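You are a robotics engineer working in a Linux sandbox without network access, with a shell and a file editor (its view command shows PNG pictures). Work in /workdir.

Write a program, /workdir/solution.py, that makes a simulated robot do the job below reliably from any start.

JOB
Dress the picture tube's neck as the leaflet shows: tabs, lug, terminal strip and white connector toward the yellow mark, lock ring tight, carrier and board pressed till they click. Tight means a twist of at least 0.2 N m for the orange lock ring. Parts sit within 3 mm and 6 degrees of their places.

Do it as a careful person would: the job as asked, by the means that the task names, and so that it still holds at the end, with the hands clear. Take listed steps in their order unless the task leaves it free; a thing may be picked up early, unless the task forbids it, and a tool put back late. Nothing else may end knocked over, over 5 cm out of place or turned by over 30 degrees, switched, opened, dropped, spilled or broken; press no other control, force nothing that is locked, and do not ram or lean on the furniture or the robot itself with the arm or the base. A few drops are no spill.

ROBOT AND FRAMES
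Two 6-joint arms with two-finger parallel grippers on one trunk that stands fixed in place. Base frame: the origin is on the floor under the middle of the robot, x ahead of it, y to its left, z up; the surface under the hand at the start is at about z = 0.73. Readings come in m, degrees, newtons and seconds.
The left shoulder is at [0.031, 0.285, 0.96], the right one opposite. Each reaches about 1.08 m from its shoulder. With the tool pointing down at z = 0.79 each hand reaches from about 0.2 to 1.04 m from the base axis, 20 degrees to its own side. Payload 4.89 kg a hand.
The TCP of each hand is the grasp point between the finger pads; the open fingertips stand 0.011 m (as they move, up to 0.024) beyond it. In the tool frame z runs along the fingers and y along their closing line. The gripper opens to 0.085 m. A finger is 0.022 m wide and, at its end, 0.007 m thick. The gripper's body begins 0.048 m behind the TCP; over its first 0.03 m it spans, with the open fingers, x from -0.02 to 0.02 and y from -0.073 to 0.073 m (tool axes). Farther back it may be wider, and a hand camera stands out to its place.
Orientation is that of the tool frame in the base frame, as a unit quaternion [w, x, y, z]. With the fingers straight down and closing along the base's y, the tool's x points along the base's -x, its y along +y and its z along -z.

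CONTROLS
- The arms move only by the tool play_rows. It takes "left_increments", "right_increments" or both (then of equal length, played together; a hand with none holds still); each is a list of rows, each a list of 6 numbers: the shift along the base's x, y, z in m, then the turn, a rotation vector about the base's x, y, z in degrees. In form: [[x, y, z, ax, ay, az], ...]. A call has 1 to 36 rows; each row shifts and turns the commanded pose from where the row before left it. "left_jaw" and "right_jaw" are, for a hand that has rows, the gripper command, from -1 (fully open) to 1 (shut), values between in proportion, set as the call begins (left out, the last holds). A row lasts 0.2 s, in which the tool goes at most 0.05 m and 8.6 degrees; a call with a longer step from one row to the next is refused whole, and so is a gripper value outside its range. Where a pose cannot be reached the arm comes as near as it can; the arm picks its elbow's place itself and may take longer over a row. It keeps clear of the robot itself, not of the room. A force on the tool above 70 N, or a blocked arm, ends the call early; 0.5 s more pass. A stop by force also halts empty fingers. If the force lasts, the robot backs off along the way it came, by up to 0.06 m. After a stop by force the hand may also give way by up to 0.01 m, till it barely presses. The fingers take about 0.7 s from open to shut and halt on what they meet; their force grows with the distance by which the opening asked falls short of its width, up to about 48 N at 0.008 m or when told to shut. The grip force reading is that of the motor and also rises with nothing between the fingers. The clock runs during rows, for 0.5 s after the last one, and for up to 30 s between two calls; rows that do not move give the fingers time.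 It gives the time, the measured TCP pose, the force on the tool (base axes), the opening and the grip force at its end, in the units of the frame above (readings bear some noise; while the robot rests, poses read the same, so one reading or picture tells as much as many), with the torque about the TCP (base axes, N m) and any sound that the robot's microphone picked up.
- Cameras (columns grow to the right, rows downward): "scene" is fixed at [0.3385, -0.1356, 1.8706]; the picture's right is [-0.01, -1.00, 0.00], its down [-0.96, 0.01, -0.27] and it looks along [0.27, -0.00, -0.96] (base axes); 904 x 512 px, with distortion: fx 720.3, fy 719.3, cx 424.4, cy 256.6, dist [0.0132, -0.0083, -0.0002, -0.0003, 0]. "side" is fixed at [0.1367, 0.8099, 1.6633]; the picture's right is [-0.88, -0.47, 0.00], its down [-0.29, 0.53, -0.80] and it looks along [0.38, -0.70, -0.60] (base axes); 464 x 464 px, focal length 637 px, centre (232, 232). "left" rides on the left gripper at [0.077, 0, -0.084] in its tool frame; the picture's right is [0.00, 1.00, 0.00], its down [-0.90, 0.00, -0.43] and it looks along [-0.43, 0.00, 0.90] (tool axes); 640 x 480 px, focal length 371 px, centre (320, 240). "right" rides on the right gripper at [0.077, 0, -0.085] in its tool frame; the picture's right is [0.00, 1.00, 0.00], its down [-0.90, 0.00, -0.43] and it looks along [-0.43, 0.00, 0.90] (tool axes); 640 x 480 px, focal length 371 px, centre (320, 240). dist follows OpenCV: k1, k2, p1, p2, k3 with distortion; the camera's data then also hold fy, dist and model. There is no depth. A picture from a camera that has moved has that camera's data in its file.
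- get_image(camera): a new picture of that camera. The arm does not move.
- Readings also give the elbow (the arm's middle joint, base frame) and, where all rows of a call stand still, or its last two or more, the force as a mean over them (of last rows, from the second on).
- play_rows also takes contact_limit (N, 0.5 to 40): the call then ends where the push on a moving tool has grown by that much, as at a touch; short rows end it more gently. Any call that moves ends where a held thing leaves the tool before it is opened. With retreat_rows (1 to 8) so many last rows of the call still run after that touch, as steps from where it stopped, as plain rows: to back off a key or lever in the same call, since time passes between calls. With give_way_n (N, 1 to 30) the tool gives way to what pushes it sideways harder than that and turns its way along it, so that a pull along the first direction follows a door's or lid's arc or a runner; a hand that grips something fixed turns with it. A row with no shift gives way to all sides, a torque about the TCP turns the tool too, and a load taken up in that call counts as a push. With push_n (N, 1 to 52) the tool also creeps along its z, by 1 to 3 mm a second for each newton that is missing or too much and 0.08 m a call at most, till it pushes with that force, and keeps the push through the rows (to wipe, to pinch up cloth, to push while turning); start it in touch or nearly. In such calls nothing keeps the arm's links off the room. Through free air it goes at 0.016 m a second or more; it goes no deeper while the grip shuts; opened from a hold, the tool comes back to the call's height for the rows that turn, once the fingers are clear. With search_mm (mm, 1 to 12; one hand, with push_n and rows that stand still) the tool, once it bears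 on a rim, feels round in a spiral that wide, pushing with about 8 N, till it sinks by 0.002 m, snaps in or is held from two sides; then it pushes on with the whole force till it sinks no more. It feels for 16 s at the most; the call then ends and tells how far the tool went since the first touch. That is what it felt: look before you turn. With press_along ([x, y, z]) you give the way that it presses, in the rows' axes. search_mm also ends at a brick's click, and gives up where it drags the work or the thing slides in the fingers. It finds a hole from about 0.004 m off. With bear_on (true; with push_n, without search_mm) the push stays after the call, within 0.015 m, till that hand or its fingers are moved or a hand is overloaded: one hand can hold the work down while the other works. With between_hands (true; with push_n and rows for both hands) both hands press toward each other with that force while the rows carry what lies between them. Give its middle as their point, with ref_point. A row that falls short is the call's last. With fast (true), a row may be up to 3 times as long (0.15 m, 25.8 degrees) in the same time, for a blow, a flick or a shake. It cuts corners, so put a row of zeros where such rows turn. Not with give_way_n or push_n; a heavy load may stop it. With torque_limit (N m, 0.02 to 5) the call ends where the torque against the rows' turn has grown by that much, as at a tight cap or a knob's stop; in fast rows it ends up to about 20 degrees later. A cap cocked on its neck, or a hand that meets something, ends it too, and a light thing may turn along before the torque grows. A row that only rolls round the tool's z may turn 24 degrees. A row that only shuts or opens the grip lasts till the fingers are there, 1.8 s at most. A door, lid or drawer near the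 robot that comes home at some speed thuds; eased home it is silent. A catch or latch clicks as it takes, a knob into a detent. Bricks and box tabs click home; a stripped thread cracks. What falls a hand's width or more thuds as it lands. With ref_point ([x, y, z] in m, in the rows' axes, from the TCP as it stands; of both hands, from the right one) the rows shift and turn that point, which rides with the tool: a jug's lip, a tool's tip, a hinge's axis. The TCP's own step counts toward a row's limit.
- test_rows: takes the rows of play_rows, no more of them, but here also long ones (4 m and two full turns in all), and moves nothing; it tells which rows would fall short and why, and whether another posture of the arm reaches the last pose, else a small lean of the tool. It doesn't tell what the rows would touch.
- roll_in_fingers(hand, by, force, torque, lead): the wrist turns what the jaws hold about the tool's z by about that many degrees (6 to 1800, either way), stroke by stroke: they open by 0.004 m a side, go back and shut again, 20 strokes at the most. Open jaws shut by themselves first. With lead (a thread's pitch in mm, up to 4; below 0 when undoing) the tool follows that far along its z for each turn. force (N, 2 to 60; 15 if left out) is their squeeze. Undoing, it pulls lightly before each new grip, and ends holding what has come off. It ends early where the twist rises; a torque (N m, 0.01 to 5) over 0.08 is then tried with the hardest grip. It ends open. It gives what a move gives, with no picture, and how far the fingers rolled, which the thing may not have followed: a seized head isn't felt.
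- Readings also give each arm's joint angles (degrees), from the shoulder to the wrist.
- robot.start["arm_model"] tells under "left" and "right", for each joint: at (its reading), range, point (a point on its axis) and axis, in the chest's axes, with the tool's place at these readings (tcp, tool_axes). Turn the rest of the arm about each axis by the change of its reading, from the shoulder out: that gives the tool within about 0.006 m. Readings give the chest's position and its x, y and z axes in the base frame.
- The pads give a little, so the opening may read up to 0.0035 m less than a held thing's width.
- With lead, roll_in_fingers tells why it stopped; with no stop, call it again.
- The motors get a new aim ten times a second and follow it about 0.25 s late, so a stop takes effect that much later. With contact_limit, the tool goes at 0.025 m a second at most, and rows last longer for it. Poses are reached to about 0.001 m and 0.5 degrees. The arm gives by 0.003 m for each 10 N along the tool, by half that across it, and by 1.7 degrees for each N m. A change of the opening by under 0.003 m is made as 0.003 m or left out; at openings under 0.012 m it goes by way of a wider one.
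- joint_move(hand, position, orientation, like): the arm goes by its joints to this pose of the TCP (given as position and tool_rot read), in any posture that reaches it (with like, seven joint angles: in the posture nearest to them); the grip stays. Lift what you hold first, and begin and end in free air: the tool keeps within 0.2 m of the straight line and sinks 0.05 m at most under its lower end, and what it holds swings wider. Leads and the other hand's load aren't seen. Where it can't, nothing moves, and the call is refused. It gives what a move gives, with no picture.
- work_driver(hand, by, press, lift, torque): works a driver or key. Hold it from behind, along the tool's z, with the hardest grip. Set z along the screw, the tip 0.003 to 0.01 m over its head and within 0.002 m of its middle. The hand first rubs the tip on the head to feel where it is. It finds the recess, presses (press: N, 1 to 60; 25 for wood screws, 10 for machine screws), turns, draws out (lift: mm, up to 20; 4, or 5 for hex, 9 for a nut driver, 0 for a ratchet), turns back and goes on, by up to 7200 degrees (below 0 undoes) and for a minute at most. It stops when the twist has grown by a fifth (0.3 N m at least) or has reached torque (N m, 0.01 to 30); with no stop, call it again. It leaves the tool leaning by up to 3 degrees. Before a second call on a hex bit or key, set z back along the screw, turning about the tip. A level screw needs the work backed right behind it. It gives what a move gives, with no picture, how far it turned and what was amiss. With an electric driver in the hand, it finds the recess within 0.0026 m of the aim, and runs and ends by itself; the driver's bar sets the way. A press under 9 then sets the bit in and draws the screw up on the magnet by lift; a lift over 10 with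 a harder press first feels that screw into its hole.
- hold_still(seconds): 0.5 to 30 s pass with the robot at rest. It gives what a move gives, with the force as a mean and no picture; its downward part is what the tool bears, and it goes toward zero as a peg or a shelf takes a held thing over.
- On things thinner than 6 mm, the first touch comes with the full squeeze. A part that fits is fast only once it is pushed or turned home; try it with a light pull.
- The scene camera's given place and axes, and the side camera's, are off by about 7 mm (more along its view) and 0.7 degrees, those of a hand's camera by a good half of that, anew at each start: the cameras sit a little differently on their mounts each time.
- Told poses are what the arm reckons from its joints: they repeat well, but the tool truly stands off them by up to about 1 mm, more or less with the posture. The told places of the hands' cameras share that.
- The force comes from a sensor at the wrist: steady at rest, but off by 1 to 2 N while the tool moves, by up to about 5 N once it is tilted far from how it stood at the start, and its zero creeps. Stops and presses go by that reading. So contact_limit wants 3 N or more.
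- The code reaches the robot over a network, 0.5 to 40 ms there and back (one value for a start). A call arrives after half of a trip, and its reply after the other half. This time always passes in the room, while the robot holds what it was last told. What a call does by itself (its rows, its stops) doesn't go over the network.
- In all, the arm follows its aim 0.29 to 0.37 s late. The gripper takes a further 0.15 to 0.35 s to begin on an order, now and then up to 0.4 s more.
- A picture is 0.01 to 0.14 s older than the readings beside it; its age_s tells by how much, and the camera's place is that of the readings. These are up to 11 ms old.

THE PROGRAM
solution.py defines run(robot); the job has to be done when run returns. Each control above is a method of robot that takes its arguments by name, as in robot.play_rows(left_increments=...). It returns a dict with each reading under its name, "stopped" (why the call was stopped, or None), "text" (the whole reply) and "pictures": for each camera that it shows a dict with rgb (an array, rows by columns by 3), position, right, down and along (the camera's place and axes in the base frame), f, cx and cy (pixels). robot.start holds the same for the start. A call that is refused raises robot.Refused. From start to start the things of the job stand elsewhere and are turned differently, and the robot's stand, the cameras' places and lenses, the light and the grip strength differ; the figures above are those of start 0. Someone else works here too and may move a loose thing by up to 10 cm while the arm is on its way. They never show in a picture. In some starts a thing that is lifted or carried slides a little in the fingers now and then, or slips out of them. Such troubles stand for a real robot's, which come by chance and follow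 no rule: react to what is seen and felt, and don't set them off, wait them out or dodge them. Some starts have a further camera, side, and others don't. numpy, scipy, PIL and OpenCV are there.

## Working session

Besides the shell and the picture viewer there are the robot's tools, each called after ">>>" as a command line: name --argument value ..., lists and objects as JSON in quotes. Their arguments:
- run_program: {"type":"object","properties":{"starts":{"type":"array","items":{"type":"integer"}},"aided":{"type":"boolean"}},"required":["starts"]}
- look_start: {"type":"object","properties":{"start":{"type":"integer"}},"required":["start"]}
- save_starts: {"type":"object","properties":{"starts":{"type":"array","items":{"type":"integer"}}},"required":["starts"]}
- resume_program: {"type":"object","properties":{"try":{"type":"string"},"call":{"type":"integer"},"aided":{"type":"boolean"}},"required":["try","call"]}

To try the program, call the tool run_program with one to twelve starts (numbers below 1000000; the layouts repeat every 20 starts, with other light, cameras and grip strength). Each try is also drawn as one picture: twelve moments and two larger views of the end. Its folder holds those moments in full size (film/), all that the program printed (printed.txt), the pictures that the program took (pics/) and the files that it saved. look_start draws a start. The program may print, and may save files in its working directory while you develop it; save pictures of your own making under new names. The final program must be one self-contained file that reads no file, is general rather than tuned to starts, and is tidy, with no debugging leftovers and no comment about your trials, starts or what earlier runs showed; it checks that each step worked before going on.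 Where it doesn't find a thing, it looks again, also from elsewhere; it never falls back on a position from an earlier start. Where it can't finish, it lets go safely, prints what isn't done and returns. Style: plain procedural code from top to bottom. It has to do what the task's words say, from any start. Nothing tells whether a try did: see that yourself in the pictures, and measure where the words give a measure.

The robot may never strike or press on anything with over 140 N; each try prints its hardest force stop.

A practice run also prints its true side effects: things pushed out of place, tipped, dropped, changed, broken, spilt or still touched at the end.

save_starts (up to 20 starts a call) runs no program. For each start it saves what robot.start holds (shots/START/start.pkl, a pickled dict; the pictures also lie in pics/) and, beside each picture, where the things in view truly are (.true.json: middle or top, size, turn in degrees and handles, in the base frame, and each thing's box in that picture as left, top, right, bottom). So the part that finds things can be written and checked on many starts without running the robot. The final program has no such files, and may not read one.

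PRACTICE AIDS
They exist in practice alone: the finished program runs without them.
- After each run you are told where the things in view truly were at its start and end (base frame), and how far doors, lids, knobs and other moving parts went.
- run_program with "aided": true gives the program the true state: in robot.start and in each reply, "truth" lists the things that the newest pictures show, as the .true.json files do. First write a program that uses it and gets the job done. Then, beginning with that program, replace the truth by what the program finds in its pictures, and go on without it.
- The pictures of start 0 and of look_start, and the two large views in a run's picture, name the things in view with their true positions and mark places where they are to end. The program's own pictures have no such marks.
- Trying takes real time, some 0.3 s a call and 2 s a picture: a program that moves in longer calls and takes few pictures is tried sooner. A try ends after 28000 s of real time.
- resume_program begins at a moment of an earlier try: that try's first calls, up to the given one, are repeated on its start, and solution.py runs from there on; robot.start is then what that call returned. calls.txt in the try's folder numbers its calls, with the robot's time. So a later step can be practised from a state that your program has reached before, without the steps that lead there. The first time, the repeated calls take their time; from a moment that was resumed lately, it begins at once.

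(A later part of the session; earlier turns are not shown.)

View /workdir/tmp/a.png

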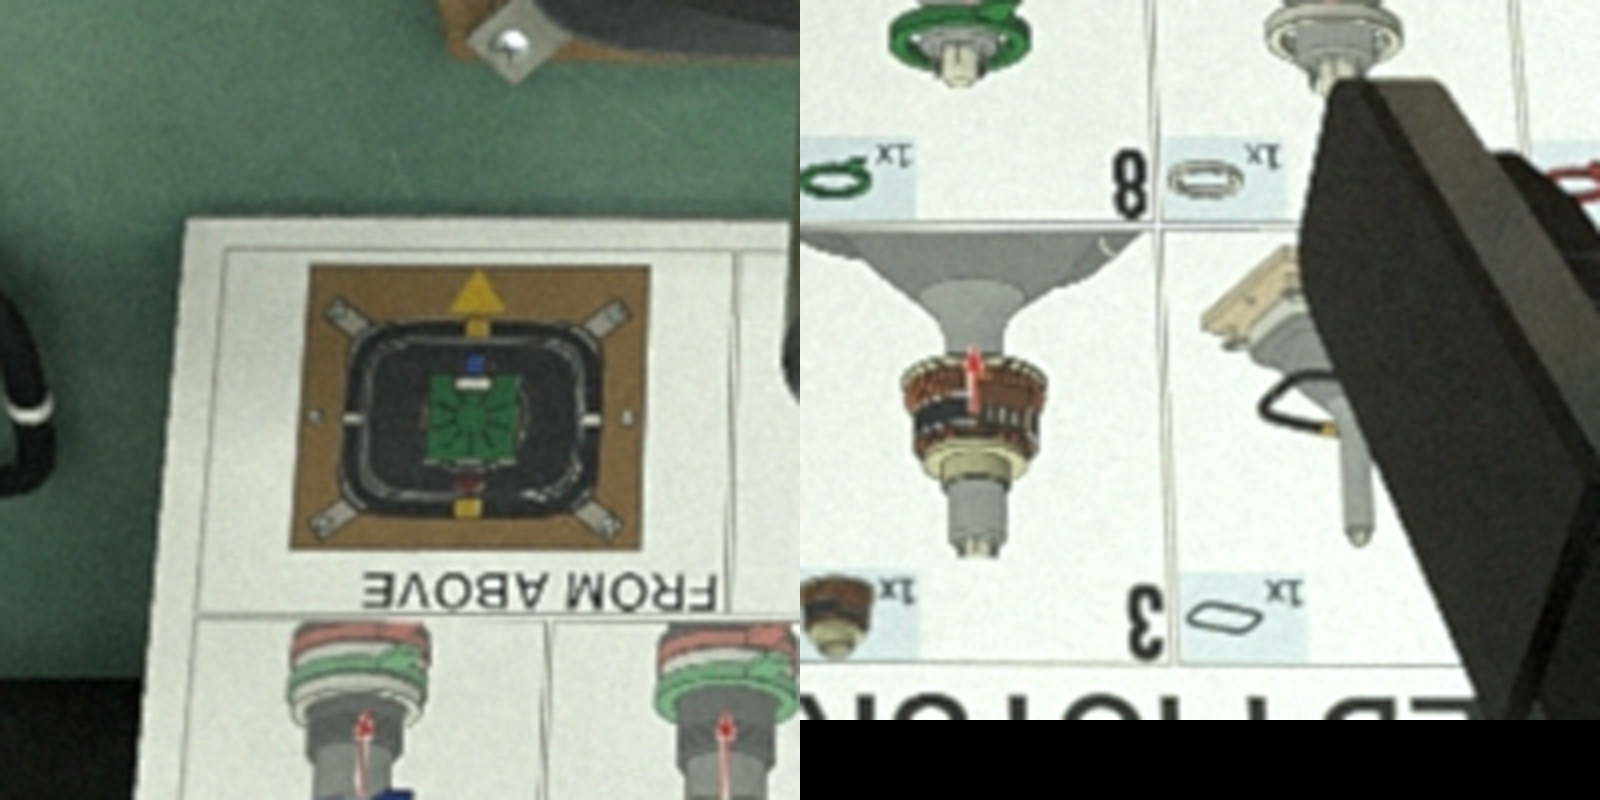

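```bash
cd /workdir && cat mk.sh && wc -l src/*.py dev/*.py && cat src/a_head.py src/b_models.py
```

```text
#!/bin/bash
cd /workdir
if [ "$1" = final ]; then cat src/[a-y]_*.py | grep -v '#D$' > solution.py; else cat src/[a-y]_*.py dev/devtools.py $1 > solution.py; fi
python -c "import solution" && wc -l solution.py
   72 src/a_head.py
   75 src/b_models.py
  173 src/c_vision.py
   29 src/d_hand.py
  132 src/e_motion.py
  144 src/f_scene.py
  143 src/g_plan.py
  330 src/h_steps.py
   36 dev/base.py
   50 dev/base2.py
   43 dev/devtools.py
   27 dev/exp1.py
   18 dev/exp2.py
   61 dev/exp3.py
   25 dev/exp4.py
 1358 total
"""Dress a picture tube's neck: coil, yoke, clamp band, carrier, ring stack, lock ring and neck board.

Poses are 4 x 4 frames in the base frame. A part's frame lies at the middle of its underside, with
its x axis toward the tab, lug, strip or connector. The tube's x axis points at the yellow mark.
"""
import cv2
import numpy as np
from scipy.optimize import least_squares
from scipy.spatial import cKDTree
from scipy.spatial.transform import Rotation

MM = 0.001
TABLE = 0.73
UP = np.array([0.0, 0.0, 1.0])
STILL = np.zeros(6)
WIDE = 0.085            # full opening of the jaws
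WRIST = 0.242           # from the TCP back to the middle of the wrist
FOREARM = 0.172         # room that the right forearm needs between the wrist and the bench's edge at the wall
YAWS = (-130, 140)      # the wrist's safe range
FOUND = 0.3             # belief from which a part counts as seen


# ---------------------------------------------------------------- frames

def frame(position=(0, 0, 0), turn=(0, 0, 0)):
    """The frame at a position, turned by a rotation vector in degrees."""
    result = np.eye(4)
    result[:3, :3] = Rotation.from_rotvec(turn, degrees=True).as_matrix()
    result[:3, 3] = position
    return result


def upright(position, yaw):
    return frame(position, (0, 0, yaw))


def tool(position, yaw=0.0, tilt=0.0, roll=0.0):
    """A tool pose with the fingers down; at yaw 0 the camera is on the robot's side."""
    return upright(position, yaw) @ frame(turn=(0, -tilt, 0)) @ frame(turn=(roll, 0, 0)) @ frame(turn=(0, 180, 0))


def shifted(pose, shift):
    return frame(shift) @ pose


def turned(pose, turn, pivot):
    return frame(pivot, turn) @ frame(-np.asarray(pivot)) @ pose


def apply(pose, points):
    return np.asarray(points) @ pose[:3, :3].T + pose[:3, 3]


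def wrap(angle, period=360.0):
    return (angle + period / 2) % period - period / 2


def yaw_of(pose):
    return np.degrees(np.arctan2(pose[1, 0], pose[0, 0]))


def tool_yaw(pose):
    return np.degrees(np.arctan2(-pose[0, 1] - pose[1, 0], pose[1, 1] - pose[0, 0]))


def lean_of(pose):
    return np.degrees(np.arccos(np.clip(pose[2, 2], -1, 1)))


def unit(vectors):
    return vectors / np.linalg.norm(vectors, axis=-1, keepdims=True)


# ---------------------------------------------------------------- what the things look like

# Ranges of hue (degrees), saturation and brightness, after white balance.
COLOURS = {
    'red': ((-6, 8), (0.5, 1), (0.12, 1)),
    'orange': ((20, 28), (0.68, 1), (0.15, 1)),
    'copper': ((15, 28), (0.48, 1), (0.3, 1)),
    'wood': ((29, 39), (0.3, 0.55), (0.2, 1)),
    'yellow': ((44, 53), (0.6, 1), (0.3, 1)),
    'cream': ((46, 62), (0.11, 0.28), (0.3, 1)),
    'green': ((126, 147), (0.4, 1), (0.14, 1)),
    'mat': ((128, 160), (0.16, 0.32), (0.18, 1)),
    'blue': ((214, 230), (0.45, 1), (0.12, 1)),
    'white': ((-180, 180), (0, 0.07), (0.42, 1)),
    'steel': ((-180, 180), (0, 0.14), (0.33, 1)),
    'black': ((-180, 180), (0, 1), (0, 0.16)),
    'glass': ((-180, 180), (0, 0.12), (0, 0.3)),
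}


def block(colour, half_x, half_y, low, high, x=0.0, y=0.0, corner=0.3, wall=np.inf):
    """An upright prism over a rounded rectangle, hollow if it has a wall. Sizes are given in mm."""
    return dict(colour=colour, half=MM * np.array([half_x, half_y]), middle=MM * np.array([x, y]),
                low=MM * low, high=MM * high, corner=MM * corner, wall=MM * wall,
                keyed=not (half_x == half_y == corner and x == y == 0))


def ring(colour, radius, wall, low, high):
    return block(colour, radius, radius, low, high, corner=radius, wall=wall)


def magnet(colour):
    return [ring(colour, 20.4, 6.1, 0.7, 4.3), block(colour, 7, 3.8, 1, 4, x=26.8)]


SHAPES = {
    'leaflet': [block('white', 151.5, 210, -1, 0, x=-151.5)],
    'stand': [block('wood', 78.4, 91.4, 0, 12, x=7), block('glass', 52.8, 68.6, 24, 40, corner=26),
              ring('glass', 11.25, np.inf, 40, 180)],
    'neck': [ring('glass', 11.25, np.inf, 100, 180), ring('cream', 5.1, np.inf, 183.2, 189.8),
             ring('cream', 3.7, np.inf, 189.8, 192)],
    'coil': [block('black', 54, 68.4, 4.5, 5.5, corner=32.6, wall=9.8),
             block('yellow', 4.9, 6, 6, 7, x=49.2), block('yellow', 4.9, 6, 6, 7, x=-49.2)],
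    'yoke': [ring('cream', 21, 8, 31.5, 34.2), ring('cream', 13.25, 1.8, 27, 44.3), ring('cream', 29, 3, 0.5, 3.3),
             ring('black', 25, 3, 13, 23.5), ring('copper', 22.6, 3, 23.5, 31.5),
             block('copper', 2, 11, 12, 29.3, x=27.2)],
    'band': [ring('steel', 16.4, 2.4, 7, 7.6), block('steel', 4, 2.8, 6.3, 6.9, x=19.4),
             block('steel', 1.1, 8.1, 4.6, 5.4, x=20.3)],
    'carrier': [ring('black', 19.9, 6.9, 0.3, 2), ring('black', 13.2, 1.9, 2, 37.7)],
    'red': magnet('red'),
    'green': magnet('green'),
    'blue': magnet('blue'),
    'spacer': [ring('white', 19, 4.5, 1, 4.8)],
    'lock': [ring('orange', 21.5, 7.4, 0.6, 9.6)],
    'board': [block('green', 24, 24, 11.8, 12.8), block('white', 3.5, 10, 12.8, 20.2, x=18.7)],
}

BARE_TUBE = SHAPES['stand'][:2] + [ring('glass', 11.5, np.inf, 40, 192), ring('glass', 24, np.inf, 60, 84),
                                   block('glass', 36, 48, 40, 60, corner=24)]
BARE_TUBE += [block('steel', 8, 8, 12, 34, x=x, y=y, corner=6) for x in (-58, 58) for y in (-73, 73)]
DRESSING = [ring('black', 34, np.inf, 80, 204)]
PEG = [ring('wood', 16, np.inf, 8, 22), ring('wood', 12, np.inf, 22, 30)]

# The leaflet's order, with the height of each part's seat over the table.
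STEPS = [('coil', 0.043), ('yoke', 0.081), ('band', 0.115), ('carrier', 0.126), ('red', 0.1295), ('spacer', 0.1345),
         ('green', 0.1395), ('spacer', 0.1445), ('blue', 0.1495), ('lock', 0.1545), ('board', 0.182)]
NECK = 0.192
# Where the fingers hold a part: its width there, and the height of the fingertips over its underside.
GRIPS = {'coil': (0.010, 0), 'yoke': (0.0265, 0.038), 'band': (0.0325, 0.004), 'carrier': (0.027, 0.006),
         'red': (0.041, 0.0012), 'green': (0.041, 0.0012), 'blue': (0.041, 0.0012), 'spacer': (0.039, 0.0012),
         'lock': (0.044, 0.005), 'board': (0.048, 0.0092)}
# Tightening drags the magnet rings clockwise, so they are set this many degrees ahead.
LEAD = {'red': 1.5, 'green': 1.5, 'blue': 2.5}
```

```bash
cd /workdir && cat src/c_vision.py src/d_hand.py src/e_motion.py
```

```text
# ---------------------------------------------------------------- fitting shapes to pictures

def project(picture, points):
    local = apply(np.linalg.inv(picture['camera']), points)
    return picture['f'] * local[..., :2] / np.maximum(local[..., 2:], 0.005) + picture['centre']


def on_level(picture, pixels, height):
    """Where the rays through the pixels meet a level plane."""
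    pixels = (np.asarray(pixels, float) - picture['centre']) / picture['f']
    rays = np.concatenate([pixels, np.ones_like(pixels[..., :1])], -1) @ picture['camera'][:3, :3].T
    eye = picture['camera'][:3, 3]
    return eye + rays * (height - eye[2]) / np.minimum(rays[..., 2:], -0.05)


def likeness(picture, colour):
    """How well each pixel matches a colour, from 0 to 1."""
    if colour not in picture:
        hue, saturation, brightness = cv2.split(cv2.cvtColor(picture['rgb'], cv2.COLOR_RGB2HSV))
        hues, saturations, brightnesses = COLOURS[colour]
        miss = np.maximum(np.abs(wrap(hue - sum(hues) / 2)) - (hues[1] - hues[0]) / 2, 0) / 8
        miss += np.abs(saturation - np.clip(saturation, *saturations)) / 0.1
        miss += np.abs(np.log(np.clip(brightness, 0.01, 1) / np.clip(brightness, 0.01, None).clip(*brightnesses))) / 0.45
        picture[colour] = np.clip(1 - miss, 0, 1) * picture['free']
    return picture[colour]


def outline(solid, inset, spacing):
    """Evenly spaced points round a solid's cross-section, with their outward normals."""
    angles = (np.arange(129) + 0.5) * np.pi / 64
    normals = np.stack([np.cos(angles), np.sin(angles)], 1)
    points = solid['middle'] + np.sign(normals) * (solid['half'] - solid['corner']) + (solid['corner'] - inset) * normals
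    way = np.r_[0, np.cumsum(np.linalg.norm(np.diff(points, axis=0), axis=1))]
    count = int(np.clip(way[-1] / spacing, 8, 96))
    stops = (np.arange(count) + 0.5) * way[-1] / count
    sampled = np.stack([np.interp(stops, way, column) for column in np.c_[points, normals].T], 1)
    return sampled[:, :2], unit(sampled[:, 2:])


def inside(solid, points):
    beyond = np.abs(points[..., :2] - solid['middle']) - solid['half'] + solid['corner']
    depth = solid['corner'] - np.hypot(*np.moveaxis(np.maximum(beyond, 0), -1, 0)) - np.minimum(beyond.max(-1), 0)
    return (depth > 0) & (depth < solid['wall'])


def crossed(solid, starts, eye, toward_eye):
    """Whether the lines of sight through the points pass through a solid in front of or behind them."""
    levels = np.linspace(solid['low'], solid['high'], int(np.clip((solid['high'] - solid['low']) / MM, 3, 20)))
    share = (levels - starts[:, 2:]) / (eye[2] - starts[:, 2:])
    hits = inside(solid, starts[:, None] + share[..., None] * (eye - starts)[:, None])
    return (hits & ((share > 0) == toward_eye)).any(1)


def visible_edges(shape, eye, others=()):
    """Samples of a shape's edges as seen from the eye: a row holds the point, its outward normal, the
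    room on the inner side, the number of its solid, and whether another colour lies beyond it."""
    rows = []
    for number, solid in enumerate(shape):
        room = min(solid['wall'] / 2, solid['half'].min())
        for inset, sign in [(0.0, 1)] + [(solid['wall'], -1)] * bool(np.isfinite(solid['wall'])):
            points, normals = outline(solid, inset, (1.0 if solid['keyed'] else 2.0) * MM)
            ones = np.ones(len(points))
            facing = sign * np.sum((eye[:2] - points) * normals, 1) > 0
            for level, seen in ((solid['high'], facing | (eye[2] > solid['high'])),
                                (solid['low'], facing | (eye[2] < solid['low']))):
                rows.append(np.c_[points, level * ones, sign * normals, 0 * ones, room * ones, number * ones, ones][seen])
    rows = np.concatenate(rows)
    starts = rows[:, :3] + 0.05 * MM * (rows[:, 3:6] + np.sign(eye[2] - rows[:, 2:3]) * UP)
    hidden = np.any([crossed(solid, starts, eye, True) for solid in [*shape, *others]], 0)
    rows = rows[~hidden]
    starts = rows[:, :3] + 0.4 * MM * rows[:, 3:6] + 0.05 * MM * np.sign(eye[2] - rows[:, 2:3]) * UP
    colours = np.array([solid['colour'] for solid in shape])[rows[:, 7].astype(int)]
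    for solid in sorted(shape, key=lambda solid: -abs(solid['high'] - eye[2])):
        behind = crossed(solid, starts, eye, False)
        rows[behind, 8] = colours[behind] != solid['colour']
    return rows


def layers(picture, shape):
    """For each colour of a shape, the picture's log colours and likeness, stacked one below the other."""
    colours = tuple(sorted({solid['colour'] for solid in shape}))
    if picture.get('stacked') != colours:
        tone = np.where(picture['free'][..., None], np.log(picture['rgb'] + 0.1), np.float32(np.nan))
        picture['stack'] = np.concatenate([np.dstack([tone, likeness(picture, colour)]) for colour in colours])
        picture['stacked'] = colours
    return picture['stack'], np.array([colours.index(solid['colour']) for solid in shape])


def sight(shape, pose, pictures, others=()):
    """Pairs each picture with the edges that it should show."""
    return [(picture, visible_edges(shape, apply(np.linalg.inv(pose), picture['camera'][:3, 3]), others))
            for picture in pictures]


def varied(pose, changes):
    """The pose after each change: a shift, then two tilts and a turn about the pose's own axes, in degrees."""
    result = np.tile(pose, (len(changes), 1, 1))
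    tilts = Rotation.from_rotvec(changes[:, 3:] * [1, 1, 0], degrees=True).as_matrix()
    turns = Rotation.from_rotvec(changes[:, 3:] * UP, degrees=True).as_matrix()
    result[:, :3, :3] = pose[:3, :3] @ tilts @ turns
    result[:, :3, 3] += changes[:, :3]
    return result


def match(shape, pose, changes, views, reach, weights=(1.0, 0.5)):
    """How well the pictures bear out the shape's edges after each change, judged `reach` to either side.
    The weights are those of any contrast across an edge and of the right colour ending there."""
    total = np.zeros(len(changes))
    poses = {True: varied(pose, changes), False: varied(pose, changes * [1, 1, 1, 1, 1, 0])}
    for picture, edges in views:
        stack, layer = layers(picture, shape)
        height, width = picture['free'].shape
        step = max(reach, 0.9 * np.linalg.norm(pose[:3, 3] - picture['camera'][:3, 3]) / picture['f'])
        keyed = np.array([solid['keyed'] for solid in shape])[edges[:, 7].astype(int)]
        for turning in set(keyed):
            rows = edges[keyed == turning]
            points = np.r_[rows[:, :3] - np.minimum(step, rows[:, 6:7]) * rows[:, 3:6], rows[:, :3] + step * rows[:, 3:6]]
            to_camera = (np.linalg.inv(picture['camera']) @ poses[turning])[:, :3].astype(np.float32)
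            x, y, z = np.moveaxis(to_camera @ np.c_[points, np.ones(len(points))].T.astype(np.float32), 1, 0)
            scale = np.float32(picture['f']) / np.maximum(z, 0.005)
            across = np.clip(x * scale + np.float32(picture['centre'][0]), 0, width - 1)
            down = np.clip(y * scale + np.float32(picture['centre'][1]), 0, height - 1)
            down += np.tile(height * layer[rows[:, 7].astype(int)], 2).astype(np.float32)
            values = cv2.remap(stack, across, down, cv2.INTER_LINEAR)
            jump = values[:, :len(rows)] - values[:, len(rows):]
            contrast = np.sqrt(jump[..., 0] ** 2 + jump[..., 1] ** 2 + jump[..., 2] ** 2)
            total += np.nansum(weights[0] * contrast / (contrast + 0.5) + weights[1] * jump[..., 3] * rows[:, 8], 1) / len(edges)
    return total / len(views)


def refine(shape, pose, pictures, spread, others=(), reach=2 * MM):
    """The best-matching pose near the given one, and its score. `spread` is the uncertainty of
    x, y, z (m) and of the two tilts and the turn (degrees); zero holds a value fixed."""
    random = np.random.default_rng(0)
    spread = np.array(spread, float)
    while True:
        views = sight(shape, pose, pictures, others)
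        best, scatter = np.zeros(6), np.diag(spread)
        for _ in range(5):
            changes = best + np.r_[np.zeros((1, 6)), random.normal(size=(120, len(scatter))) @ scatter]
            scores = match(shape, pose, changes, views, reach)
            elite = changes[np.argsort(-scores)[:14]]
            best, scatter = elite[0], (elite - elite[0]) / 4.2
        pose = varied(pose, best[None])[0]
        if reach < 0.3 * MM:
            return pose, scores.max()
        spread = np.minimum(spread, reach * np.array([0.7, 0.7, 0.7, 1500, 1500, 1500]))
        reach /= 2


def best_turn(shape, pose, pictures, turns, others=()):
    """The pose turned about its axis to where the shape's keyed solids match best."""
    keyed = [solid for solid in shape if solid['keyed']]
    if not keyed:
        return pose
    others = [solid for solid in shape if not solid['keyed']] + list(others)
    changes = np.zeros((7, 6))
    changes[:, 5] = np.linspace(-6, 6, 7)
    results = []
    for turn in turns:
        trial = pose @ upright((0, 0, 0), turn)
        scores = match(keyed, trial, changes, sight(keyed, trial, pictures, others), 0.8 * MM)
        results.append((scores.max(), varied(trial, changes)[scores.argmax()]))
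    return max(results, key=lambda result: result[0])[1]


def belief(shape, pose, pictures, others=()):
    """From 0 to 1: how surely the shape is there. Both its edges and its colours have to be seen."""
    views = sight(shape, pose, pictures, others)
    edges, colours = (match(shape, pose, STILL[None], views, MM, weights)[0] for weights in ((1, 0), (0, 1)))
    return float(np.sqrt(edges * max(colours, 0) / np.mean([rows[:, 8].mean() for _, rows in views])))


# ---------------------------------------------------------------- the hand's shape

def overhang(opening):
    """How far the fingertips stand beyond the TCP."""
    return float(np.interp(opening, [0.01, 0.028, 0.042, 0.055, 0.07, 0.085],
                           [0.0244, 0.0237, 0.0222, 0.020, 0.0163, 0.011]))


def finger_balls(opening):
    """Balls (x, y, z, radius) in the tool frame that fill the fingers and their links."""
    tip, face = overhang(opening) / MM, opening / 2 / MM
    knuckle = np.array([55 + face / 6, -63.5 - face * 0.55])
    joint = np.array([face + 25.5, tip - 51])
    balls = [(x, face + 3.5, tip - rise, 3.7) for x in (-7.5, -2.5, 2.5, 7.5) for rise in np.arange(3.5, 40, 4)]
    for start, end, half_width in ((np.array([face + 8, tip - 30]), joint, 7), (joint, knuckle, 7),
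                                   (np.array([face + 7.5, tip - 44.5]), np.array([13, -77]), 13)):
        balls += [(x, *point, 7.5) for x in (-half_width, 0, half_width) for point in np.linspace(start, end, 7)]
    balls = MM * np.array(balls)
    return np.r_[balls, balls * [1, -1, 1, 1]]


def hand_balls(opening):
    """Balls that fill the whole hand: fingers, palm, body, wrist, camera and cable box."""
    rest = [(x, y, -63, 15) for x in (-5, 5) for y in (-22, 0, 22)]
    rest += [(0, 0, z, 43) for z in (-108, -135, -165, -200)]
    rest += [(0, 0, -242, 62), (84, 0, -97, 24), (55, 0, -110, 14), (-52, 0, -120, 20)]
    return np.r_[finger_balls(opening), MM * np.array(rest)]


# ---------------------------------------------------------------- moving

def reading(job, name):
    return np.array(job['reply'][job['hand'] + '_' + name])


def tcp(job):
    turn = Rotation.from_quat(np.roll(reading(job, 'tool_rot'), -1)).as_rotvec(degrees=True)
    return frame(reading(job, 'position'), turn)


def play(job, rows, opening=None, **limits):
    """Plays rows with the working hand and tells why they stopped early, if they did."""
    if opening is not None:
        limits[job['hand'] + '_jaw'] = float(np.clip(1 - 2 * opening / WIDE, -1, 1))
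    for first in range(0, len(rows), 36):
        limits[job['hand'] + '_increments'] = np.array(rows[first:first + 36], float).tolist()
        job['reply'] = job['robot'].play_rows(**limits)
        job['clicks'] += 'snap' in str(job['reply'].get('heard'))
        if job['reply']['stopped']:
            break
    return job['reply']['stopped']


def path(start, goal, pace=0.045):
    """Poses along a straight move, on which the wrist never turns through its stop."""
    yaws = np.array([tool_yaw(start), tool_yaw(goal)])
    leans = [Rotation.from_matrix((upright((0, 0, 0), -yaw) @ pose)[:3, :3]) for yaw, pose in zip(yaws, (start, goal))]
    swing = (leans[1] * leans[0].inv()).as_rotvec(degrees=True)
    shift = goal[:3, 3] - start[:3, 3]
    count = 1 + int(max(np.linalg.norm(shift) / pace, (abs(yaws[1] - yaws[0]) + np.linalg.norm(swing)) / 8))
    first = frame(turn=leans[0].as_rotvec(degrees=True))
    return [upright(start[:3, 3] + share * shift, yaws @ [1 - share, share]) @ frame(turn=share * swing) @ first
            for share in np.linspace(0, 1, count + 1)]


def rows_along(poses):
    return [np.r_[after[:3, 3] - before[:3, 3],
                  Rotation.from_matrix(after[:3, :3] @ before[:3, :3].T).as_rotvec(degrees=True)]
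            for before, after in zip(poses, poses[1:])]


def move(job, goal, pace=0.045, opening=None, **limits):
    return play(job, rows_along(path(tcp(job), goal, pace)) + [STILL], opening, **limits)


def glide(job, shift, pace=0.01, **limits):
    """Moves the aim by a shift, which keeps a fine alignment across it."""
    count = 1 + int(np.linalg.norm(shift) / pace)
    return play(job, [np.r_[shift, 0, 0, 0] / count] * count + [STILL], **limits)


def set_jaws(job, opening):
    play(job, [STILL] * 5, opening)


def align(job, goal):
    """Brings the TCP closely over the goal. The last bit is made with the wrist, whose steps are finer."""
    for _ in range(6):
        pose = tcp(job)
        miss = (goal[:3, 3] - pose[:3, 3]) * [1, 1, 0]
        if np.linalg.norm(miss) < 0.3 * MM:
            break
        swing = np.degrees(np.cross(miss, UP) / WRIST) * (np.linalg.norm(miss) < 0.8 * MM)
        play(job, [np.r_[miss, swing], STILL])


# ---------------------------------------------------------------- the hand's camera

def develop(job, shot):
    """Adds what follows from the camera's calibration: its true place, true colours and the fingers' mask."""
    mount, gain = job['cameras'].get(job['hand'], (np.eye(4), None))
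    gain = white_gain([shot]) if gain is None else gain
    picture = dict(shot, camera=shot['camera'] @ mount)
    picture['rgb'] = cv2.GaussianBlur((shot['raw'] * gain / 255).astype(np.float32), (0, 0), 0.6)
    free = np.zeros(shot['raw'].shape[:2], np.uint8)
    free[2:-2, 2:-2] = 1
    balls = finger_balls(shot['opening'])
    middles = apply(shot['tool'], balls[:, :3])
    radii = 1.1 * balls[:, 3] * shot['f'] / apply(np.linalg.inv(picture['camera']), middles)[:, 2]
    for pixel, radius in zip(project(picture, middles), radii):
        cv2.circle(free, (round(pixel[0]), round(pixel[1])), round(radius), 0, -1)
    picture['free'] = free > 0
    return picture


def shoot(job):
    image = job['robot'].get_image(camera=job['hand'])['pictures'][job['hand']]
    camera = frame(image['position'])
    camera[:3, :3] = Rotation.from_matrix(np.array([image['right'], image['down'], image['along']]).T).as_matrix()
    return dict(raw=np.array(image['rgb']), camera=camera, f=image['f'], centre=np.array([image['cx'], image['cy']]) - 0.5,
                tool=tcp(job), opening=reading(job, 'gripper_width'))


def look(job):
    return develop(job, shoot(job))


def white_gain(shots):
    """Channel gains that make the palest things in view, above all the leaflet, neutral."""
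    pixels = np.concatenate([shot['raw'][::2, ::2].reshape(-1, 3) for shot in shots])
    pixels = pixels[pixels.max(1) < 250]
    white = np.median(pixels[pixels.min(1) >= np.percentile(pixels.min(1), 96)], 0)
    return white.mean() / white


def calibrate(job, shots):
    """Finds how the camera really sits on its mount: rays to the same spot from different poses must meet."""
    sift = cv2.SIFT_create(1500)
    features = [sift.detectAndCompute(cv2.cvtColor(shot['raw'], cv2.COLOR_RGB2GRAY), None) for shot in shots]
    pairs = np.array([(one, other, *features[one][0][best.queryIdx].pt, *features[other][0][best.trainIdx].pt)
                      for one in range(len(shots)) for other in range(one)
                      for best, second in cv2.BFMatcher().knnMatch(features[one][1], features[other][1], k=2)
                      if best.distance < 0.7 * second.distance])
    pairs = pairs[np.abs(pairs[:, 2:4] - pairs[:, 4:]).sum(1) > 6]
    told = np.array([shot['camera'] for shot in shots])

    def misses(mount):
        cameras = (told @ frame(MM * mount[:3], mount[3:]))[pairs[:, :2].astype(int)]
        local = (pairs[:, 2:].reshape(-1, 2, 2) - 0.25 - shots[0]['centre']) / shots[0]['f']
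        rays = unit(np.einsum('npij,npj->npi', cameras[..., :3, :3], np.dstack([local, np.ones((len(pairs), 2))])))
        planes = np.cross((cameras[:, 1, :3, 3] - cameras[:, 0, :3, 3])[:, None], rays)
        return shots[0]['f'] * np.sum(planes[:, 0] * rays[:, 1], 1) / np.linalg.norm(planes, axis=(1, 2))

    mount = np.zeros(6)
    pairs = pairs[np.abs(misses(mount)) < 20]
    for scale in (3, 1, 0.4):
        mount = least_squares(misses, mount, loss='cauchy', f_scale=scale).x
    job['cameras'][job['hand']] = frame(MM * mount[:3], mount[3:]), white_gain(shots)
    return np.sum(np.abs(misses(mount)) < 0.7) > 150
```

```bash
cd /workdir && cat src/f_scene.py src/g_plan.py
```

```text
# ---------------------------------------------------------------- finding things

CELL = 2 * MM
PLAN = np.stack(np.meshgrid(np.arange(0.3, 1.1, CELL), np.arange(-0.8, 0.5, CELL), indexing='ij'), -1)
SLANT = frame(turn=(0, 61, 0))      # of the leaflet's face


def from_above(picture, image, height):
    """An image of the picture's size, laid onto the floor plan at a height."""
    pixels = project(picture, np.dstack([PLAN, np.full(PLAN.shape[:2], height)]))
    return cv2.remap(image.astype(np.float32), pixels.astype(np.float32), None, cv2.INTER_LINEAR)


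def off_leaflet(job, picture):
    """A mask of the pixels that show neither the fingers nor the leaflet with its drawings."""
    face = apply(job['leaflet'] @ SLANT, np.c_[outline(SHAPES['leaflet'][0], 0.004, 0.01)[0], np.zeros(96)])
    face = face[apply(np.linalg.inv(picture['camera']), face)[:, 2] > 0.02]
    mask = picture['free'].astype(np.float32)
    if len(face):
        cv2.fillConvexPoly(mask, cv2.convexHull(project(picture, face).astype(np.int32)), 0)
    return mask


def showing(pictures, point):
    result = []
    for picture in pictures:
        across, down = project(picture, point)
        height, width = picture['free'].shape
        if 15 < across < width - 15 and 15 < down < height - 15 and picture['free'][int(down), int(across)]:
            result.append(picture)
    return result


def find_tube(pictures):
    """The tube's frame on the table, from the yellow mark and the stand that it lies on; None if unseen."""
    shape, best = SHAPES['stand'], (0.2, None)
    for picture in pictures:
        yellow = from_above(picture, likeness(picture, 'yellow'), TABLE + 0.012) > 0.4
        count, labels = cv2.connectedComponents(yellow.astype(np.uint8))
        for blob in (PLAN[labels == label] for label in range(1, count)):
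            if 180 < len(blob) * (CELL / MM) ** 2 < 600:
                for yaw in range(-180, 180, 5):
                    pose = upright((*blob.mean(0), TABLE), yaw) @ frame((-0.067, 0, 0))
                    score = match(shape, pose, STILL[None], sight(shape, pose, [picture]), 6 * MM)[0]
                    if score > best[0]:
                        best = score, pose, picture
    if best[0] < 0.45:
        return None
    return refine(shape, best[1], [best[2]], [2 * MM, 2 * MM, 0, 0, 0, 2])[0]


def find_bench(pictures):
    """The lowest and the highest corner (x, y) of the green bench top."""
    mat = np.max([from_above(picture, likeness(picture, 'mat'), TABLE) for picture in pictures], 0)
    mat = cv2.morphologyEx((cv2.blur(mat, (3, 3)) > 0.5).astype(np.uint8), cv2.MORPH_OPEN, np.ones((5, 5)))
    _, labels, stats, _ = cv2.connectedComponentsWithStats(mat)
    large = 1 + np.flatnonzero(stats[1:, cv2.CC_STAT_AREA] > 0.1 * stats[1:, cv2.CC_STAT_AREA].max())
    return np.percentile(PLAN[np.isin(labels, large)], [0.3, 99.7], axis=0)


def find_leaflet(job, pictures):
    """The frame at the middle of the leaflet's lower edge, x toward its reader."""
    shape = SHAPES['leaflet']
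    pose = upright((*job['bench'].mean(0), TABLE), yaw_of(job['tube']))
    for step, count, turn in ((0.016, 16, 8), (0.006, 4, 3), (0.002, 4, 1)):
        offsets = step * np.arange(-count, count + 1)
        changes = np.array([(x, y, 0, 0, 0, 0) for x in offsets for y in offsets])
        trials = [pose @ upright((0, 0, 0), turn * k) for k in range(-2, 3)]
        scores = np.array([match(shape, trial @ SLANT, changes, sight(shape, trial @ SLANT, pictures), step) for trial in trials])
        which, where = np.unravel_index(scores.argmax(), scores.shape)
        pose = shifted(trials[which], changes[where, :3])
    return pose


def find_woodwork(job, pictures):
    """Points on the tops of the peg boards and of the somewhat higher rails."""
    masks = [off_leaflet(job, picture) for picture in pictures]
    votes = sum(from_above(picture, (likeness(picture, 'wood') - 0.35) * mask, TABLE + 0.01)
                for picture, mask in zip(pictures, masks))
    wood = (votes > 0) & np.all((PLAN > job['bench'][0]) & (PLAN < job['bench'][1]), -1)
    wood = cv2.morphologyEx(wood.astype(np.uint8), cv2.MORPH_OPEN, np.ones((3, 3)))
    broad = cv2.dilate(cv2.erode(wood, np.ones((11, 11))), np.ones((17, 17)))
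    return np.c_[PLAN[wood > 0], TABLE + np.where(broad[wood > 0], 0.008, 0.012)]


def hints(job, name, picture):
    """Places where a picture shows a patch with the colour and outline of a part's main solid."""
    solid = SHAPES[name][0]
    level = TABLE + 0.011 + solid['high']
    patch = from_above(picture, likeness(picture, solid['colour']) * off_leaflet(job, picture), level)
    span = np.arange(-1, 1.001, 1 / round(np.linalg.norm(solid['half']) / CELL + 4))
    cells = np.stack(np.meshgrid(span, span, [0], indexing='ij'), -1)[:, :, 0] * CELL * (len(span) // 2)
    yaws = np.arange(0, 180, 12 if solid['keyed'] else 180)
    responses = []
    for yaw in yaws:
        body = inside(solid, apply(upright((0, 0, 0), -yaw), cells)).astype(np.float32)
        around = cv2.dilate(body, np.ones((9, 9))) - cv2.dilate(body, np.ones((3, 3)))
        responses.append(cv2.filter2D(patch, -1, body / body.sum() - around / around.sum()))
    response = np.max(responses, 0)
    peaks = np.argwhere((response == cv2.dilate(response, np.ones((21, 21)))) & (response > 0.12))
    for row, column in sorted(peaks, key=lambda peak: -response[tuple(peak)])[:4]:
        pixel = project(picture, np.r_[PLAN[row, column], level])
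        yaw = yaws[np.argmax([each[row, column] for each in responses])]
        yield response[row, column], [upright(on_level(picture, pixel, TABLE + rest + solid['high']) - solid['high'] * UP, yaw)
                                      for rest in ((0.006,) if name == 'coil' else (0.022, 0.008, 0.0))]


def fit_part(name, pose, pictures, depth):
    """Fits a part whose turn is unknown. Returns its pose and score."""
    shape = SHAPES[name]
    body = [solid for solid in shape if solid is shape[0] or not solid['keyed']]
    tilt = 3 if name == 'coil' else 0
    pose = refine(body, pose, pictures, [2.5 * MM, 2.5 * MM, depth, tilt, tilt, 4], reach=3.5 * MM)[0]
    if name != 'coil':
        pose = best_turn(shape, pose, pictures, range(0, 360, 90 if name == 'board' else 12))
    pose = refine(shape, pose, pictures, [0.3 * MM, 0.3 * MM, depth / 5, 0, 0, 1.5], reach=0.5 * MM)[0]
    return pose, belief(shape, pose, pictures)


def find_parts(job, name, pictures, guesses=()):
    """The poses and scores of what looks like a loose part of that name, best first."""
    trials = [[guess] for guess in guesses]
    trials += [poses for _, poses in sorted((hint for picture in pictures for hint in hints(job, name, picture)),
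                                            key=lambda hint: -hint[0])]
    found, tried = [], []
    for poses in trials:
        if len(tried) > 5 or any(np.linalg.norm(pose[:2, 3] - other) < 0.012 for pose in poses for other in tried):
            continue
        results = []
        for pose in poses:
            views = showing(pictures, apply(pose, SHAPES[name][0]['high'] * UP))
            views = sorted(views, key=lambda view: np.linalg.norm(view['camera'][:3, 3] - pose[:3, 3]))[:3]
            if views:
                results.append(fit_part(name, pose, views, 1.5 * MM if len(views) > 1 else 0))
        if results:
            pose, score = max(results, key=lambda result: result[1])
            if score > FOUND or len(poses) > 1:
                tried.append(pose[:2, 3])
            found.append((pose, score))
    found.sort(key=lambda result: -result[1])
    return [(pose, score) for index, (pose, score) in enumerate(found)
            if all(np.linalg.norm(pose[:2, 3] - other[:2, 3]) > 0.025 for other, _ in found[:index])]


# ---------------------------------------------------------------- keeping clear of things

def surface(shape, pose):
    """Points on the sides and tops of a shape's solids."""
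    points = []
    for solid in shape:
        ticks = [np.linspace(-half, half, 2 + int(half / 0.002)) * 0.99 for half in solid['half']]
        top = solid['middle'] + np.stack(np.meshgrid(*ticks), -1).reshape(-1, 2)
        top, rim = top[inside(solid, top)], outline(solid, 0, 0.004)[0]
        points.append(np.c_[top, np.full(len(top), solid['high'])])
        points += [np.c_[rim, np.full(len(rim), z)] for z in np.arange(solid['high'], solid['low'] - MM, -0.004)]
    return apply(pose, np.concatenate(points))


def map_obstacles(job, wanted=None):
    """Notes what stands in the way, each with the margin to keep, leaving out the wanted part."""
    tent = np.r_[np.linspace((0, 0), (-0.147, 0.266), 60), np.linspace((-0.147, 0.266), (-0.193, 0), 30)]
    leaflet = apply(job['leaflet'], [(x, y, z) for x, z in tent for y in np.linspace(-0.21, 0.21, 85)])
    tall = [surface(BARE_TUBE + DRESSING * (job['done'] > 1), job['tube'])]
    tall += [surface(PEG, upright((*place, TABLE), 0)) for place in job['pegs']
             if wanted is None or np.linalg.norm(place - wanted['pose'][:2, 3]) > 0.008]
    tall += [surface(SHAPES[part['name']], part['pose']) for part in job['loose'] if part is not wanted]
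    job['obstacles'] = [(cKDTree(leaflet), 4 * MM), (cKDTree(np.concatenate(tall)), MM), (cKDTree(job['woodwork']), 0)]


def clearance(job, poses, balls):
    """The least room, up to 2 cm, between the hand at these poses and the things and walls around."""
    middles = np.concatenate([apply(pose, balls[:, :3]) for pose in poses])
    radii = np.tile(balls[:, 3], len(poses))
    gaps = [np.min(tree.query(middles, distance_upper_bound=0.09)[0] - radii) - margin for tree, margin in job['obstacles']]
    gaps.append(job['bench'][1, 0] - np.max(middles[:, 0] + radii))
    gaps.append(min(apply(pose, -WRIST * UP)[1] for pose in poses) - job['bench'][0, 1] - FOREARM)
    return min(0.02, *gaps)


def reachable(job, poses):
    rows = [row.tolist() for row in rows_along([tcp(job), tool(poses[0][:3, 3]), *poses])]
    return 'fall short' not in job['robot'].test_rows(**{job['hand'] + '_increments': rows})['text']


def raised(pose, height):
    return shifted(pose, max(height - pose[2, 3], 0) * UP)


def travel(job, goal, opening=None, load=None):
    """Goes up, across and down, no higher than it takes to stay clear. Tells whether it arrived."""
    start = tcp(job)
    balls = hand_balls(max(reading(job, 'gripper_width'), opening or 0))
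    if load is not None:
        points = surface(SHAPES[load['name']], load['hold'])[::5]
        balls = np.r_[balls, np.c_[points, np.full(len(points), 0.008)]]
    lowest = TABLE + 0.07 + np.max(balls[:, 2] + balls[:, 3])
    for height in np.arange(lowest, 1.1, 0.02):
        if clearance(job, path(raised(start, height), raised(goal, height), 0.012), balls) > 0.007:
            break
    if height > start[2, 3] and move(job, raised(start, height), 0.025):
        return False
    if move(job, raised(goal, height), opening=opening):
        return False
    return height <= goal[2, 3] or not move(job, goal, 0.025)


def vantage(job, point, yaws, opening):
    """The lowest clear pose of the hand over a point, at one of the yaws; None if there is none."""
    place = np.array([point[0], max(point[1], job['bench'][0, 1] + FOREARM + 0.009), point[2]])
    for rise in np.arange(0, 0.26, 0.02):
        for back in (0, 0.03, 0.06):
            for yaw in yaws:
                pose = tool(place + [-back, 0, rise], yaw)
                if (YAWS[0] <= yaw <= YAWS[1] and clearance(job, column(pose), hand_balls(opening)) > 0.008
                        and reachable(job, [pose])):
                    return pose
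    return None


def column(pose):
    return [shifted(pose, rise * UP) for rise in (0, 0.012, 0.03, 0.05, 0.075, 0.1, 0.13)]


# ---------------------------------------------------------------- choosing a grip

def coil_grips(part):
    """Pinches of the coil's rod, all round it and leaning a little, as deep as the table allows."""
    points, normals = outline(SHAPES['coil'][0], 0.005, 0.008)
    tips = np.array([(x, y, overhang(0.01)) for x in (-0.011, 0.011) for y in (-0.018, 0.018)])
    for point, normal in zip(points, normals):
        for side in (-90, 90):
            for tilt in (0, -12, 12, -24, 24):
                for roll in (0, -7, 7):
                    grip = tool((*point, 0.005), np.degrees(np.arctan2(normal[1], normal[0])) + side, tilt, roll)
                    grip = grip @ frame((0, 0, 0.006 - overhang(0.01)))
                    lift = max(TABLE + 0.7 * MM - apply(part['pose'] @ grip, tips)[:, 2].min(), 0)
                    if lift < 2.5 * MM + 0.008 * np.sin(np.radians(abs(tilt))):
                        yield abs(tilt) / 24 + abs(roll) / 20 + lift / (3 * MM), shifted(grip, lift * UP), 0.022


def grips(part):
    """Ways to take a part: (cost, tool pose in the part's frame, opening on the approach)."""
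    if part['name'] == 'coil':
        return list(coil_grips(part))
    width, tips = GRIPS[part['name']]
    turns = {'board': (0, -90, 90, 180), 'yoke': range(-60, 61, 15), 'band': range(-45, 46, 15)}.get(
        part['name'], range(-45, 46, 15) if is_keyed(part) else range(-180, 180, 15))
    return [(abs(turn) / 60 * is_keyed(part) + (spare < 0.016), tool((0, 0, tips + overhang(width)), 180 + turn), width + spare)
            for turn in turns for spare in (0.016, 0.008)]


def is_keyed(part):
    return any(solid['keyed'] for solid in SHAPES[part['name']])


def seats(job, part, grip):
    """The poses in which the part may end on the tube."""
    seat = job['tube'] @ frame(part['seat'] * UP)
    if part['name'] == 'coil':
        return [seat, seat @ upright((0, 0, 0), 180)]
    return [seat @ upright((0, 0, 0), LEAD.get(part['name'], 0) if is_keyed(part) else 180 - tool_yaw(grip))]


def plan_grip(job, part, to_seat=True):
    """The best grip that the working hand can make where the part lies and, if asked, at its seat."""
    options = []
    for cost, grip, opening in grips(part):
        for seat in seats(job, part, grip) if to_seat else [part['pose']]:
            poses = [part['pose'] @ grip, seat @ grip]
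            yaws = np.array([tool_yaw(pose) for pose in poses])
            if np.all((yaws > YAWS[0]) & (yaws < YAWS[1])):
                options.append((cost + np.abs(yaws).sum() / 300 + 5 * poses[0][0, 3], grip, opening, seat))
    options.sort(key=lambda option: option[0])
    best = None
    for cost, grip, opening, seat in options:
        if best is not None and cost >= best['cost']:
            break
        pose, balls = part['pose'] @ grip, hand_balls(opening)
        poses = column(pose) + column(seat @ grip) * (part['name'] == 'coil')
        room = clearance(job, poses[::7], balls)
        room = clearance(job, poses, balls) if room > 0 else room
        cost += max(0.005 - room, 0) / MM
        if room > 0 and (best is None or cost < best['cost']) and reachable(job, [shifted(pose, 0.13 * UP), pose]):
            best = dict(cost=cost, grip=grip, opening=opening, seat=seat)
    return best
```

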